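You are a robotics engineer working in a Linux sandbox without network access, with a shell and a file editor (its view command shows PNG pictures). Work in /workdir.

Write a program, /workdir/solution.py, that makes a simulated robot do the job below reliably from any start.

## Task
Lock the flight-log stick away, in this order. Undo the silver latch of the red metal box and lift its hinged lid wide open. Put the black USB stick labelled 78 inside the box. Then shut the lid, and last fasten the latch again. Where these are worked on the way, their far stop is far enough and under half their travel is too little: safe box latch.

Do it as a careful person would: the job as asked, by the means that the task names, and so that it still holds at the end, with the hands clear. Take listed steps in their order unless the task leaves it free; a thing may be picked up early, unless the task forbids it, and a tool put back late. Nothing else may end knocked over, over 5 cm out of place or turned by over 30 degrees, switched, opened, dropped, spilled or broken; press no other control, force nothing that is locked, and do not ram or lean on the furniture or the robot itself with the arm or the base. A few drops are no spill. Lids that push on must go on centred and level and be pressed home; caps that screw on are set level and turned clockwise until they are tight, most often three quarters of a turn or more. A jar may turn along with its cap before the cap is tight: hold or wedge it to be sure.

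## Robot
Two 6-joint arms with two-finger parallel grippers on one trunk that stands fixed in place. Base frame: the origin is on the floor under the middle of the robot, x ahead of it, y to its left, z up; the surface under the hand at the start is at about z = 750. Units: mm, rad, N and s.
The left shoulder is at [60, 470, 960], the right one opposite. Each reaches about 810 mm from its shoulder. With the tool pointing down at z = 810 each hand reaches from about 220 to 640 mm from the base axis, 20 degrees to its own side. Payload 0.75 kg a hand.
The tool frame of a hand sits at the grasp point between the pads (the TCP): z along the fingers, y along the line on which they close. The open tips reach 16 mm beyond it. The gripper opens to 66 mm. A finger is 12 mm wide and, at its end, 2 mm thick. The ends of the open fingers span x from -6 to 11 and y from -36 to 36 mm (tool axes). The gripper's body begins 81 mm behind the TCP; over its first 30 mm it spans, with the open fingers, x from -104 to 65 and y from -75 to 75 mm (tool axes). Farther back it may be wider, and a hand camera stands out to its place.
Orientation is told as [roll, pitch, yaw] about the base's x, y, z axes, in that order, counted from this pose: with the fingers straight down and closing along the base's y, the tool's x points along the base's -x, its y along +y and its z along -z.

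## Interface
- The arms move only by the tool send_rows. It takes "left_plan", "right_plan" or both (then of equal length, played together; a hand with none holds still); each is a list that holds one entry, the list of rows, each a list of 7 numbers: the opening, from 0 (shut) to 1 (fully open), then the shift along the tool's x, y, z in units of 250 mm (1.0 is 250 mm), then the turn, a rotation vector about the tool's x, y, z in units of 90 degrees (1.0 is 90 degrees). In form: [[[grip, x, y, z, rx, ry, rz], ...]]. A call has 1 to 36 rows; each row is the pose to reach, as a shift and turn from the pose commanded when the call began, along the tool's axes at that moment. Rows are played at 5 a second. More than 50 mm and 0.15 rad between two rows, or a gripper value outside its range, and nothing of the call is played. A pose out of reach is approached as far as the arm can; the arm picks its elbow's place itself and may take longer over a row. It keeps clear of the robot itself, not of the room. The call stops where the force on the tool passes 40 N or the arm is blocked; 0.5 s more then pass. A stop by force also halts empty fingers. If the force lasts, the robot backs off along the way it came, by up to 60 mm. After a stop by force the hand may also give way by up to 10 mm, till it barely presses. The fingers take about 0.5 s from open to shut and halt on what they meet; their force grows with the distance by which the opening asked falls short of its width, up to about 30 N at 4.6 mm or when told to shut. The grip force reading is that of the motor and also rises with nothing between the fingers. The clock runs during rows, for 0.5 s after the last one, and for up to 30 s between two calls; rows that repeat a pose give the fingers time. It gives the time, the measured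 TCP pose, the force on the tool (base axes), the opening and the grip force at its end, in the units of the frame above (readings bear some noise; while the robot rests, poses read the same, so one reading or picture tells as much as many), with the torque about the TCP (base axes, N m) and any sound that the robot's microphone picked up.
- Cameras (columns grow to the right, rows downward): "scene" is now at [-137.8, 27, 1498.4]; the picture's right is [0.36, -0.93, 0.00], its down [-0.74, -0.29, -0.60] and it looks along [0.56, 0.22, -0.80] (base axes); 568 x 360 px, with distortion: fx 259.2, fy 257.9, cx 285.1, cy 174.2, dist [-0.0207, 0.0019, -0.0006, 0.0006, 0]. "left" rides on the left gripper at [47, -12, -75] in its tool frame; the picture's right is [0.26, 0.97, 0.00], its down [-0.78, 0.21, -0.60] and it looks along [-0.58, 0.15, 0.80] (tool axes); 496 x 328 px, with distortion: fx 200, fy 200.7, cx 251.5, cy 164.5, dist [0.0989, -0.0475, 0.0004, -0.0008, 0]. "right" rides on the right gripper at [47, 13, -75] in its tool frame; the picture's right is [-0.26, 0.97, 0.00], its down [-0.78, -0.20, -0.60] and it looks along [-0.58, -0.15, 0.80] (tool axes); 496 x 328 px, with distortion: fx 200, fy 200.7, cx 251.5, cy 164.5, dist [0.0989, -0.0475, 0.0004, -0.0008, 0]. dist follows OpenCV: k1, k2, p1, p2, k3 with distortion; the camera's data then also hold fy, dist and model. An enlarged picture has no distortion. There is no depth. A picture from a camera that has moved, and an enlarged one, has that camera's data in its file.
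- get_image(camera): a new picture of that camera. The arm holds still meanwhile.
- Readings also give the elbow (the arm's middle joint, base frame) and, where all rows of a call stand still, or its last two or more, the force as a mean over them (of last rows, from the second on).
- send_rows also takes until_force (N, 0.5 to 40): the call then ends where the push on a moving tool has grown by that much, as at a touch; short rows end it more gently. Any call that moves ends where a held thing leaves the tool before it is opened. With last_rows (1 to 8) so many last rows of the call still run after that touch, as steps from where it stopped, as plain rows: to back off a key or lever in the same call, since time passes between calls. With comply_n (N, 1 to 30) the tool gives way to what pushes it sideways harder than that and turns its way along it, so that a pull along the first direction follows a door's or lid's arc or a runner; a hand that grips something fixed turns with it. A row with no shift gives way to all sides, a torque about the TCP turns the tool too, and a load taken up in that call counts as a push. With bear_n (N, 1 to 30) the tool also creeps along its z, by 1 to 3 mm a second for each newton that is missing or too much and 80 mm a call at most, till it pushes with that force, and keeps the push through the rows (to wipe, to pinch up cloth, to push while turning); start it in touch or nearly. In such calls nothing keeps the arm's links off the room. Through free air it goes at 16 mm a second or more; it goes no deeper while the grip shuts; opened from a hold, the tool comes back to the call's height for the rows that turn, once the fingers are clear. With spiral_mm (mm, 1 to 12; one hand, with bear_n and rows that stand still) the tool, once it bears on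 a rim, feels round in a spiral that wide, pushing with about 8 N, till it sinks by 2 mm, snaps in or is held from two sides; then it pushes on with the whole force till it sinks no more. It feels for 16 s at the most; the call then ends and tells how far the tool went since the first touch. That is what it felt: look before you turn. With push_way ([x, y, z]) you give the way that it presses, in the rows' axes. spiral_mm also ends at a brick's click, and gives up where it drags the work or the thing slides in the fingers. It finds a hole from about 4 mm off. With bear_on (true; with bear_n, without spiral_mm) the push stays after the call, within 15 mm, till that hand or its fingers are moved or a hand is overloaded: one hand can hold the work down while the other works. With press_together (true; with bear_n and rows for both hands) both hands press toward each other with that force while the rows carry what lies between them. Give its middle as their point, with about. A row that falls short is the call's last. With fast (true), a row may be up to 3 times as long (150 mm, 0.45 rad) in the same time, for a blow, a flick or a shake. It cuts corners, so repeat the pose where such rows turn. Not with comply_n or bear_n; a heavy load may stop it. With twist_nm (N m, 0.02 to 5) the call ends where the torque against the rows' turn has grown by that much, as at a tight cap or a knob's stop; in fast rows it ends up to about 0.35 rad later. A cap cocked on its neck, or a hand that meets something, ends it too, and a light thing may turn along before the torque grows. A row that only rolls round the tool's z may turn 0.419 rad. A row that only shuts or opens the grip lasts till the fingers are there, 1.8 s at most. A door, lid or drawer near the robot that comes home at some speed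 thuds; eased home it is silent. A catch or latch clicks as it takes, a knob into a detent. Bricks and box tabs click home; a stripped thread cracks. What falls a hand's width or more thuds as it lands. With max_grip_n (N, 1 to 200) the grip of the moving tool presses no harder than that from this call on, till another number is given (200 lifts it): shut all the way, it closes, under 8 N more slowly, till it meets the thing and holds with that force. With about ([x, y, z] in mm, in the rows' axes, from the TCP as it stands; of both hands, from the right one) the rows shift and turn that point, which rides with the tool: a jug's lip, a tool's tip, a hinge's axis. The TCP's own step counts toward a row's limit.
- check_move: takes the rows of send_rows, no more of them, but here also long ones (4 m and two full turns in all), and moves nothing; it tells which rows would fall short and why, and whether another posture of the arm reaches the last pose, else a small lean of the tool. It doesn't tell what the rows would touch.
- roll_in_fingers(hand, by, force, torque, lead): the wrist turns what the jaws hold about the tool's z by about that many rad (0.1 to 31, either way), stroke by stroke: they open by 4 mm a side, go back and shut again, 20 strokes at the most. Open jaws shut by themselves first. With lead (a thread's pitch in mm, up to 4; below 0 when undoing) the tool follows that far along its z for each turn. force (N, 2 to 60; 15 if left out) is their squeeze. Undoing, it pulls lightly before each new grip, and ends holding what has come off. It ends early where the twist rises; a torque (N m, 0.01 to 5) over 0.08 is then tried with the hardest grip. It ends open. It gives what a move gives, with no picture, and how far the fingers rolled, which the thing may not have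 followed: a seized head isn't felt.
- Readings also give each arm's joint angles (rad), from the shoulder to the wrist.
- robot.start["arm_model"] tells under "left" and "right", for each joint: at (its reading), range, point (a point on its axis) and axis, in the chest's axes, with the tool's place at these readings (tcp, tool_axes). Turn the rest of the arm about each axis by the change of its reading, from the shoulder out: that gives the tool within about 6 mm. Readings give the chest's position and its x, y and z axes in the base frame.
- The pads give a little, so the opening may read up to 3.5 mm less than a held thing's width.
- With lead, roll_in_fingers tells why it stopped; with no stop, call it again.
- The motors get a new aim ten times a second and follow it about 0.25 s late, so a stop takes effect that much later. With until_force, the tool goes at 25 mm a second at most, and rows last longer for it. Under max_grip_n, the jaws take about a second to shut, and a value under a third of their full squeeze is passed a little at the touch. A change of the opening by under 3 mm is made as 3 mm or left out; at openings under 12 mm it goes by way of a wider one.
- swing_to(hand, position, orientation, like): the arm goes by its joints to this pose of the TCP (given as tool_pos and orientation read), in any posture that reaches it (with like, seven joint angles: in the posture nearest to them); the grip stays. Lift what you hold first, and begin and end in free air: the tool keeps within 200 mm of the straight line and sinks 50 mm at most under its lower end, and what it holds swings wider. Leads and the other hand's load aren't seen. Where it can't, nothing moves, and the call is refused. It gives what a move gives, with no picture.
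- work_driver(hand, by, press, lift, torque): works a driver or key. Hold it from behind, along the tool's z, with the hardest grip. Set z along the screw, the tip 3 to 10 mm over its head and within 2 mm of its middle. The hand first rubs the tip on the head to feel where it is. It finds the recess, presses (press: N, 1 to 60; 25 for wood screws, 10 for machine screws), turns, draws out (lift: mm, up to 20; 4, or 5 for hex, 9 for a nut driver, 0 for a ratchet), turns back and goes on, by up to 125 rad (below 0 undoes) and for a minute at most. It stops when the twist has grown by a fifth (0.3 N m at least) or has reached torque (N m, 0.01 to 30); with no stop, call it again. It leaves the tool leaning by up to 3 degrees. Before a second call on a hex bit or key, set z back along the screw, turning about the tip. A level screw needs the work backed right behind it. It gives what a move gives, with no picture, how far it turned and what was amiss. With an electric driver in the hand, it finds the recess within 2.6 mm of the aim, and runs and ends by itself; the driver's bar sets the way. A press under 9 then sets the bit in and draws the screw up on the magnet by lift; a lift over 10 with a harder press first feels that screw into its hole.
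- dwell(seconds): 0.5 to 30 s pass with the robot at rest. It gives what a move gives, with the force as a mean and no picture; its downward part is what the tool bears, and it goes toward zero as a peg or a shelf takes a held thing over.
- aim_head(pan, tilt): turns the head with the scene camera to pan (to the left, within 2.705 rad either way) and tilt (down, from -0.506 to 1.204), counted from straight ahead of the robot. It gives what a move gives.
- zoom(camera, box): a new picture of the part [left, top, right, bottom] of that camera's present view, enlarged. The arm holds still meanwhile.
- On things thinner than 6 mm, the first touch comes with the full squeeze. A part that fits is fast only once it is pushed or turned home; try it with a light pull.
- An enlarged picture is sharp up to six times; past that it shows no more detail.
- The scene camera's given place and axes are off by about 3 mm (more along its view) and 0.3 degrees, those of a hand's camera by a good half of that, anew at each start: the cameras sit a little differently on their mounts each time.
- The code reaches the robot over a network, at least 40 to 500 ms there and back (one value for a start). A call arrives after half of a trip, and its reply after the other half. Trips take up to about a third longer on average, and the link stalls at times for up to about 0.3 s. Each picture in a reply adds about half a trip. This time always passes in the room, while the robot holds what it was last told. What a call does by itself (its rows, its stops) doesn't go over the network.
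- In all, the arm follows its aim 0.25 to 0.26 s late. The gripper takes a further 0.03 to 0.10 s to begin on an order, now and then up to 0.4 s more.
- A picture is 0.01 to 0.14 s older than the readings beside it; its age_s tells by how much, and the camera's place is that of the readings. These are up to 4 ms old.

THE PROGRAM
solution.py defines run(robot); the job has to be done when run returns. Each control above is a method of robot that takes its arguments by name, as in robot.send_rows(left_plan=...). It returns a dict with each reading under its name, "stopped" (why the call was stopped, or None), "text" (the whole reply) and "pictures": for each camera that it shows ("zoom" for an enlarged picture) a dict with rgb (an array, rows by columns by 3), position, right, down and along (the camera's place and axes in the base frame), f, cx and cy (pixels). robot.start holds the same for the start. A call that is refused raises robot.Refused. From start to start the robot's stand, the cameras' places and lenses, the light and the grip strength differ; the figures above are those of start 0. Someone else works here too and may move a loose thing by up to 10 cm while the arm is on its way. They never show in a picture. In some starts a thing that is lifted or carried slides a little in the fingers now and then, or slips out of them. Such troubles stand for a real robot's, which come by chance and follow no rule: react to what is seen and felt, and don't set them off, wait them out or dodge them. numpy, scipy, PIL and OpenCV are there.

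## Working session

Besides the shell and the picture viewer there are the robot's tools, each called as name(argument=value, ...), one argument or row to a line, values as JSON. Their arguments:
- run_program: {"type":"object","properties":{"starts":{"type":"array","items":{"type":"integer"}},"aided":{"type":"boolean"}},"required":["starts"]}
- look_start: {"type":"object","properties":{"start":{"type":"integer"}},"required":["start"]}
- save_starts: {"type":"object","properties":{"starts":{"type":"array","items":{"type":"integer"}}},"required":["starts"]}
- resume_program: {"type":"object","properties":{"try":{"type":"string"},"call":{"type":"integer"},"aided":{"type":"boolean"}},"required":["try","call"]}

Start 0 reads:
t: 0.0
left_tool_pos: [279.4, 218.0, 1125.3]
left_orientation: [0.007, 0.007, -0.002]
left_wrist_force: [-0.1, 1.2, -0.3]
left_moment: [-0.04, -0.02, 0.01]
left_gripper_width: 66.0
left_grasp_force: 0.0
left_joint angles: [0.853, -0.056, 0.0, 1.419, 0.002, 1.789, 0.852]
left_elbow: [88.0, 438.1, 1263.1]
right_tool_pos: [300.4, -469.5, 1158.1]
right_orientation: [0.002, 0.007, -0.002]
right_wrist_force: [0.8, -0.4, -0.8]
right_moment: [-0.02, 0.03, -0.02]
right_gripper_width: 66.0
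right_grasp_force: 0.1
right_joint angles: [0.002, -0.337, 0.0, 1.585, 0.002, 1.901, 0.002]
right_elbow: [16.8, -470.1, 1262.9]
chest position: [0.0, -0.2, 960.0]
chest axes: [[1.0, 0.0, 0.0], [0.0, 1.0, 0.0], [0.0, 0.0, 1.0]]
head pan, tilt: [0.374, 0.923]
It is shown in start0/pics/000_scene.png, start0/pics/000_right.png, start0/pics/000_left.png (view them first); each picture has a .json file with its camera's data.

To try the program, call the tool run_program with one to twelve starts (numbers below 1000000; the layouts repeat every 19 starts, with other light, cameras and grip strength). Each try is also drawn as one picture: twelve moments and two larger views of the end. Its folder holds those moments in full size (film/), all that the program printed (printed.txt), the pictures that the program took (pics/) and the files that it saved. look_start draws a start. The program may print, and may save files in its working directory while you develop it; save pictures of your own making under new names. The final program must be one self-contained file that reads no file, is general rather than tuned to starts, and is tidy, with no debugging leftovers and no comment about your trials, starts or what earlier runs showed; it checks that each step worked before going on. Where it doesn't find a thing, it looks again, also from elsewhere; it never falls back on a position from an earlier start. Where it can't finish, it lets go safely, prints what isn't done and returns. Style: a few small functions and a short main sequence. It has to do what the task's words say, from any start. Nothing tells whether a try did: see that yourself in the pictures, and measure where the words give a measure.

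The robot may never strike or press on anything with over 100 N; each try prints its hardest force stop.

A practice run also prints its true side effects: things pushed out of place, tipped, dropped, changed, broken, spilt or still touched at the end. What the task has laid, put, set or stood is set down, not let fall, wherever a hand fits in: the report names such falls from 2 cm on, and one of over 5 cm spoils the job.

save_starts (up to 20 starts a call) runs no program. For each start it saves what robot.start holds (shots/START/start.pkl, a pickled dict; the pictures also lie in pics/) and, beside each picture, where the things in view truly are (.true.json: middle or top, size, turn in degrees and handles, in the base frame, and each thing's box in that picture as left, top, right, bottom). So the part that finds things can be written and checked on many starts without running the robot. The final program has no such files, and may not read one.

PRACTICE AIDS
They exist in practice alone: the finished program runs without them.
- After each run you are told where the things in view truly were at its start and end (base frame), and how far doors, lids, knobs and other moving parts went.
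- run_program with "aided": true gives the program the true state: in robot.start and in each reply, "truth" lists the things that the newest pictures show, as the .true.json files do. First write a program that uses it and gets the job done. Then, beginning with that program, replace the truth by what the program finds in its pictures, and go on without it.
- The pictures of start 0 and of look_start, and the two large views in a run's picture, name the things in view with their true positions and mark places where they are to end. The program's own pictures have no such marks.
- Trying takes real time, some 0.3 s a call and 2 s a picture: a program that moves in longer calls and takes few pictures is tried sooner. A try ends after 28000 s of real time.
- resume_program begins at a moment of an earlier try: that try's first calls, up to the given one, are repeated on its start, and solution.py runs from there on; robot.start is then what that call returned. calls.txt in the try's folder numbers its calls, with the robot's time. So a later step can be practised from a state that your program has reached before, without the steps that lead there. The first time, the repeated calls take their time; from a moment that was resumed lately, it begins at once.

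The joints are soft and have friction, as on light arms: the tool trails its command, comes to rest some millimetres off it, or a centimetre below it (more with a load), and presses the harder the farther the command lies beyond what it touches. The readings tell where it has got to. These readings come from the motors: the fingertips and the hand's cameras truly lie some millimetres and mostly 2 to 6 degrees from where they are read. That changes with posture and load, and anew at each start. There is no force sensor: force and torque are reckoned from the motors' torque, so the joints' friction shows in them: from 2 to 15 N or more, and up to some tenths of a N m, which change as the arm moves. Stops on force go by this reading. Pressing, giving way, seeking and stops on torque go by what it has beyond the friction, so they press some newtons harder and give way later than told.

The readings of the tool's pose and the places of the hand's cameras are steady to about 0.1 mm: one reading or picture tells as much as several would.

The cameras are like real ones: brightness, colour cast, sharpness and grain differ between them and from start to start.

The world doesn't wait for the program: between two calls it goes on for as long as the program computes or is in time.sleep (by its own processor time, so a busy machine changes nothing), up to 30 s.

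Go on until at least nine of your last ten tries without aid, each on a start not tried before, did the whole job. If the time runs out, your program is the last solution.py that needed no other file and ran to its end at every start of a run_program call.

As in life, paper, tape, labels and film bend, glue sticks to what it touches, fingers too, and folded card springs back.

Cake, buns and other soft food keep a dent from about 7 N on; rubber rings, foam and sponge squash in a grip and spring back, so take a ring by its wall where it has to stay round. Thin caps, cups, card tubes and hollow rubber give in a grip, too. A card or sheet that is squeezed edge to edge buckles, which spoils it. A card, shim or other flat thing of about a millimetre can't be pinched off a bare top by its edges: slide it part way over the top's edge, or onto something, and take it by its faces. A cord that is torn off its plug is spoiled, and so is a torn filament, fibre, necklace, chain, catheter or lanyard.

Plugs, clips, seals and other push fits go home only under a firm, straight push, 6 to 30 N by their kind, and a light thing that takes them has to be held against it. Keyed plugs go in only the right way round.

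```bash
cd /workdir; ls -laR . | head -50; cat start0/pics/*.json; nproc; free -g; python3 -V
```

```text
.:
total 16
drwxr-xr-x  4 agent agent 4096 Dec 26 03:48 .
drwxr-xr-x 22 root  root  4096 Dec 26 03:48 ..
drwxr-xr-x  2 agent agent 4096 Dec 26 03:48 pics
drwxr-xr-x  3 agent agent 4096 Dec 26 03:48 start0

./pics:
total 8
drwxr-xr-x 2 agent agent 4096 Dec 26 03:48 .
drwxr-xr-x 4 agent agent 4096 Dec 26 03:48 ..

./start0:
total 12
drwxr-xr-x 3 agent agent 4096 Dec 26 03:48 .
drwxr-xr-x 4 agent agent 4096 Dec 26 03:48 ..
drwxr-xr-x 2 agent agent 4096 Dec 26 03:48 pics

./start0/pics:
total 852
drwxr-xr-x 2 agent agent   4096 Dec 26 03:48 .
drwxr-xr-x 3 agent agent   4096 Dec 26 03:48 ..
-rw-r--r-- 1 agent agent    270 Jan  1  1970 000_left.json
-rw-r--r-- 1 agent agent 238869 Jan  1  1970 000_left.png
-rw-r--r-- 1 agent agent    277 Jan  1  1970 000_right.json
-rw-r--r-- 1 agent agent 258275 Jan  1  1970 000_right.png
-rw-r--r-- 1 agent agent    273 Jan  1  1970 000_scene.json
-rw-r--r-- 1 agent agent 347834 Jan  1  1970 000_scene.png
{"position": [232.2, 205.3, 1200.8], "right": [-0.2537, 0.9672, 0.0095], "down": [0.78, 0.1989, 0.5933], "along": [0.572, 0.158, -0.8049], "f": 200.0, "cx": 251.5, "cy": 164.5, "fy": 200.7, "dist": [0.0989, -0.0475, 0.0004, -0.0008, 0], "model": "radial", "age_s": 0.09}{"position": [253.7, -457.4, 1234.5], "right": [0.2576, 0.9663, 0.0009], "down": [0.7788, -0.2082, 0.5917], "along": [0.5719, -0.1517, -0.8062], "f": 200.0, "cx": 251.5, "cy": 164.5, "fy": 200.7, "dist": [0.0989, -0.0475, 0.0004, -0.0008, 0], "model": "radial", "age_s": 0.085}{"position": [-137.8, 27.0, 1498.4], "right": [0.3644, -0.9313, 0.0], "down": [-0.7424, -0.2905, -0.6037], "along": [0.5622, 0.22, -0.7972], "f": 259.2, "cx": 285.1, "cy": 174.2, "fy": 257.9, "dist":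 [-0.0207, 0.0019, -0.0006, 0.0006, 0], "model": "radial", "age_s": 0.111}2
               total        used        free      shared  buff/cache   available
Mem:               3           0           3           0           0           3
Swap:              0           0           0
Python 3.13.15
```

View /workdir/start0/pics/000_scene.png

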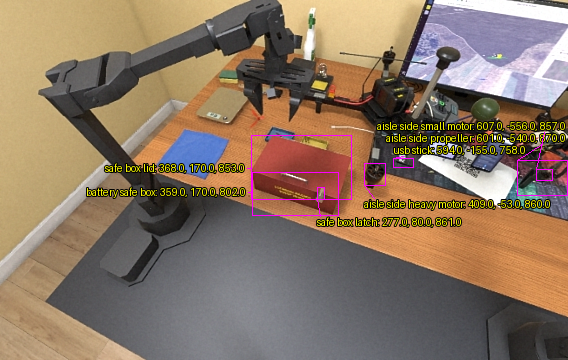

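View /workdir/start0/pics/000_right.png

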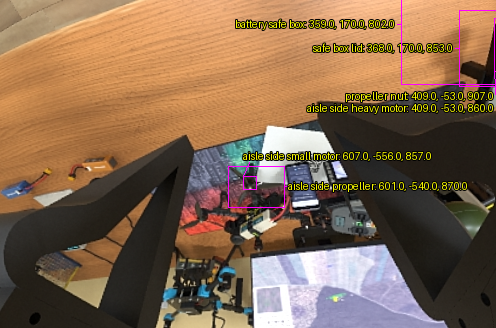

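View /workdir/start0/pics/000_left.png

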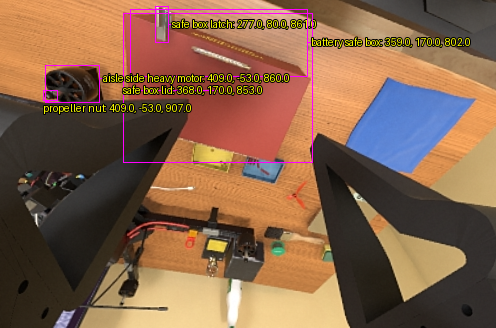

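save_starts(
  starts=[0,1,2,3,4,5,6,7,8,9,10,11,12,13,14,15,16,17,18],
)

```text
shots/0: start.pkl, pics/000_scene.true.json, pics/000_right.true.json, pics/000_left.true.json
shots/1: start.pkl, pics/000_scene.true.json, pics/000_right.true.json, pics/000_left.true.json
shots/2: start.pkl, pics/000_scene.true.json, pics/000_right.true.json, pics/000_left.true.json
shots/3: start.pkl, pics/000_scene.true.json, pics/000_right.true.json, pics/000_left.true.json
shots/4: start.pkl, pics/000_scene.true.json, pics/000_right.true.json, pics/000_left.true.json
shots/5: start.pkl, pics/000_scene.true.json, pics/000_right.true.json, pics/000_left.true.json
shots/6: start.pkl, pics/000_scene.true.json, pics/000_right.true.json, pics/000_left.true.json
shots/7: start.pkl, pics/000_scene.true.json, pics/000_right.true.json, pics/000_left.true.json
shots/8: start.pkl, pics/000_scene.true.json, pics/000_right.true.json, pics/000_left.true.json
shots/9: start.pkl, pics/000_scene.true.json, pics/000_right.true.json, pics/000_left.true.json
shots/10: start.pkl, pics/000_scene.true.json, pics/000_right.true.json, pics/000_left.true.json
shots/11: start.pkl, pics/000_scene.true.json, pics/000_right.true.json, pics/000_left.true.json
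shots/12: start.pkl, pics/000_scene.true.json, pics/000_right.true.json, pics/000_left.true.json
shots/13: start.pkl, pics/000_scene.true.json, pics/000_right.true.json, pics/000_left.true.json
shots/14: start.pkl, pics/000_scene.true.json, pics/000_right.true.json, pics/000_left.true.json
shots/15: start.pkl, pics/000_scene.true.json, pics/000_right.true.json, pics/000_left.true.json
shots/16: start.pkl, pics/000_scene.true.json, pics/000_right.true.json, pics/000_left.true.json
shots/17: start.pkl, pics/000_scene.true.json, pics/000_right.true.json, pics/000_left.true.json
shots/18: start.pkl, pics/000_scene.true.json, pics/000_right.true.json, pics/000_left.true.json
```

```bash
cd /workdir; ls shots/0/pics; cat shots/0/pics/000_scene.true.json; echo; python3 -c "
import pickle,numpy as np
s=pickle.load(open('shots/0/start.pkl','rb'))
for k,v in s.items():
    if k=='pictures':
        for c,p in v.items(): print(c,{a:(b if a!='rgb' else b.shape) for a,b in p.items()})
    else: print(k,repr(v))
"; pip list 2>/dev/null
```

```text
000_left.json
000_left.png
000_left.true.json
000_right.json
000_right.png
000_right.true.json
000_scene.json
000_scene.png
000_scene.true.json
{"time_s": 0.0, "things": [{"name": "safe box latch", "centre": [277.0, 80.0, 861.0], "handles": [[272.0, 80.0, 867.0]], "moves": "turns", "axis": [0.0, 0.0, -1.0], "pivot": [272.0, 80.0, 855.0], "now": 0.0, "shut_open": [0.0, 90.0], "box": [317, 187, 324, 199]}, {"name": "safe box lid", "centre": [368.0, 170.0, 853.0], "handles": [[291.0, 170.0, 883.0]], "moves": "turns", "axis": [0.0, 1.0, 0.0], "pivot": [458.0, 170.0, 850.0], "now": -0.0, "shut_open": [0.0, 100.0], "box": [251, 135, 351, 199]}, {"name": "usb stick", "centre": [594.0, -155.0, 758.0], "size": [20.0, 10.0, 71.0], "yaw": -4.0, "tilt":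 90, "foot_top_z": [753.0, 762.0], "box": [393, 158, 413, 167]}, {"name": "battery safe box", "centre": [359.0, 170.0, 802.0], "size": [280.0, 191.0, 105.0], "yaw": -90.0, "tilt": 0, "foot_top_z": [750.0, 855.0], "box": [252, 172, 338, 215]}, {"name": "propeller nut", "centre": [409.0, -53.0, 907.0], "size": [13.0, 11.0, 8.0], "yaw": -90.0, "tilt": 0, "foot_top_z": [903.0, 911.0]}, {"name": "aisle side heavy motor", "centre": [409.0, -53.0, 860.0], "handles": [[409.0, -53.0, 852.0]], "moves": "turns", "axis": [0.0, 0.0, 1.0], "pivot": [409.0, -53.0, 842.0], "now": -0.0, "shut_open": [0.0, 360.0], "box": [364, 163, 385, 185]}, {"name": "aisle side propeller", "centre": [601.0, -540.0, 870.0], "size": [141.0, 150.0, 8.0], "yaw": -90.0, "tilt": 0, "foot_top_z": [866.0, 874.0], "box": [517, 160, 567, 195]}, {"name": "aisle side small motor", "centre": [607.0, -556.0, 857.0], "handles": [[607.0, -556.0, 860.0]], "moves": "turns", "axis": [0.0, 0.0, 1.0], "pivot": [607.0, -556.0, 850.0], "now": 0.0, "shut_open": [0.0, 360.0], "box": [536, 169, 552, 180]}]}
stopped None
text 't: 0.0\nleft_tool_pos: [279.4, 218.0, 1125.3]\nleft_orientation: [0.007, 0.007, -0.002]\nleft_wrist_force: [-0.1, 1.2, -0.3]\nleft_moment: [-0.04, -0.02, 0.01]\nleft_gripper_width: 66.0\nleft_grasp_force: 0.0\nleft_joint angles: [0.853, -0.056, 0.0, 1.419, 0.002, 1.789, 0.852]\nleft_elbow: [88.0, 438.1, 1263.1]\nright_tool_pos: [300.4, -469.5, 1158.1]\nright_orientation: [0.002, 0.007, -0.002]\nright_wrist_force: [0.8, -0.4, -0.8]\nright_moment: [-0.02, 0.03, -0.02]\nright_gripper_width: 66.0\nright_grasp_force: 0.1\nright_joint angles: [0.002, -0.337, 0.0, 1.585, 0.002, 1.901, 0.002]\nright_elbow: [16.8, -470.1, 1262.9]\nchest position: [0.0, -0.2, 960.0]\nchest axes: [[1.0, 0.0, 0.0], [0.0, 1.0, 0.0], [0.0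, 0.0, 1.0]]\nhead pan, tilt: [0.374, 0.923]'
t 0.0
left_tool_pos [279.4, 218.0, 1125.3]
left_orientation [0.007, 0.007, -0.002]
left_wrist_force [-0.1, 1.2, -0.3]
left_moment [-0.04, -0.02, 0.01]
left_gripper_width 66.0
left_grasp_force 0.0
left_joint angles [0.853, -0.056, 0.0, 1.419, 0.002, 1.789, 0.852]
left_elbow [88.0, 438.1, 1263.1]
right_tool_pos [300.4, -469.5, 1158.1]
right_orientation [0.002, 0.007, -0.002]
right_wrist_force [0.8, -0.4, -0.8]
right_moment [-0.02, 0.03, -0.02]
right_gripper_width 66.0
right_grasp_force 0.1
right_joint angles [0.002, -0.337, 0.0, 1.585, 0.002, 1.901, 0.002]
right_elbow [16.8, -470.1, 1262.9]
chest position [0.0, -0.2, 960.0]
chest axes [[1.0, 0.0, 0.0], [0.0, 1.0, 0.0], [0.0, 0.0, 1.0]]
head pan, tilt [0.374, 0.923]
scene {'position': array([-137.8,   27. , 1498.4]), 'right': array([ 0.3644, -0.9313,  0.    ]), 'down': array([-0.7424, -0.2905, -0.6037]), 'along': array([ 0.5622,  0.22  , -0.7972]), 'f': 259.2, 'cx': 285.1, 'cy': 174.2, 'fy': 257.9, 'dist': array([-0.0207,  0.0019, -0.0006,  0.0006,  0.    ]), 'model': 'radial', 'age_s': 0.111, 'rgb': (360, 568, 3)}
right {'position': array([ 253.7, -457.4, 1234.5]), 'right': array([2.576e-01, 9.663e-01, 9.000e-04]), 'down': array([ 0.7788, -0.2082,  0.5917]), 'along': array([ 0.5719, -0.1517, -0.8062]), 'f': 200.0, 'cx': 251.5, 'cy': 164.5, 'fy': 200.7, 'dist': array([ 0.0989, -0.0475,  0.0004, -0.0008,  0.    ]), 'model': 'radial', 'age_s': 0.085, 'rgb': (328, 496, 3)}
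left {'position': array([ 232.2,  205.3, 1200.8]), 'right': array([-0.2537,  0.9672,  0.0095]), 'down': array([0.78  , 0.1989, 0.5933]), 'along': array([ 0.572 ,  0.158 , -0.8049]), 'f': 200.0, 'cx': 251.5, 'cy': 164.5, 'fy': 200.7, 'dist': array([ 0.0989, -0.0475,  0.0004, -0.0008,  0.    ]), 'model': 'radial', 'age_s': 0.09, 'rgb': (328, 496, 3)}
arm_model {'left': {'at': [0.85364, -0.0562, 0.0, 1.41843, 0.00175, 1.78966, 0.85137], 'range': [[-3.05433, 3.05433], [-1.81514, 1.22173], [0.0, 0.0], [0.03491, 3.10669], [-3.05433, 3.05433], [-1.8326, 2.19911], [-3.05433, 3.05433]], 'point': [[60.0, 470.0, -48.0], [60.0, 470.0, 0.0], [60.0, 470.0, 0.0], [88.0, 437.9, 302.9], [216.6, 290.4, 344.3], [280.9, 216.7, 365.0], [280.1, 217.4, 260.3]], 'axis': [[0.0, 0.0, -1.0], [0.7537, 0.6572, 0.0], [0.0, 0.0, 0.0], [0.7537, 0.6572, 0.0], [-0.643, 0.7373, -0.2071], [0.7539, 0.657, -0.0016], [0.008, -0.0067, 0.9999]], 'slides': [False, False, False, False, False, False, False], 'tcp': [279.4, 218.0, 165.3], 'tool_axes': [[-1.0, 0.0018, 0.0072], [0.0018, 1.0, 0.0067], [-0.0072, 0.0067, -1.0]]}, 'right': {'at': [0.00122, -0.33615, 0.0, 1.58458, 0.00105, 1.90066, 0.00209], 'range': [[-3.05433, 3.05433], [-1.81514, 1.22173], [0.0, 0.0], [0.03491, 3.10669], [-3.05433, 3.05433], [-1.8326, 2.19911], [-3.05433, 3.05433]], 'point': [[60.0, -470.0, -48.1], [60.0, -470.0, 0.0], [60.0, -470.0, 0.0], [17.3, -470.1, 302.9], [207.0, -469.8, 366.2], [301.8, -469.7, 397.9], [301.0, -469.6, 293.1]], 'axis': [[0.0, 0.0, 1.0], [-0.0013, 1.0, 0.0], [0.0, 0.0, 0.0], [-0.0013, 1.0, 0.0], [0.9485, 0.0012, 0.3167], [-0.0016, 1.0, 0.001], [-0.0076, 0.001, -1.0]], 'slides': [False, False, False, False, False, False, False], 'tcp': [300.4, -469.5, 198.1], 'tool_axes': [[-1.0, 0.0013, 0.0068], [0.0013, 1.0, 0.001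], [-0.0068, 0.001, -1.0]]}}
```

```bash
cd /workdir; python3 -c "
from PIL import Image, ImageDraw
for g,(a,b) in enumerate([(0,6),(6,12),(12,19)]):
    n=b-a
    im=Image.new('RGB',(568*3,360*((n+2)//3)))
    for i in range(a,b):
        p=Image.open(f'shots/{i}/pics/000_scene.png'); ImageDraw.Draw(p).text((5,5),str(i),fill=(255,0,0))
        im.paste(p,(((i-a)%3)*568,((i-a)//3)*360))
    im.save(f'/tmp/m{g}.png')
"
```

```text
(no output)
```

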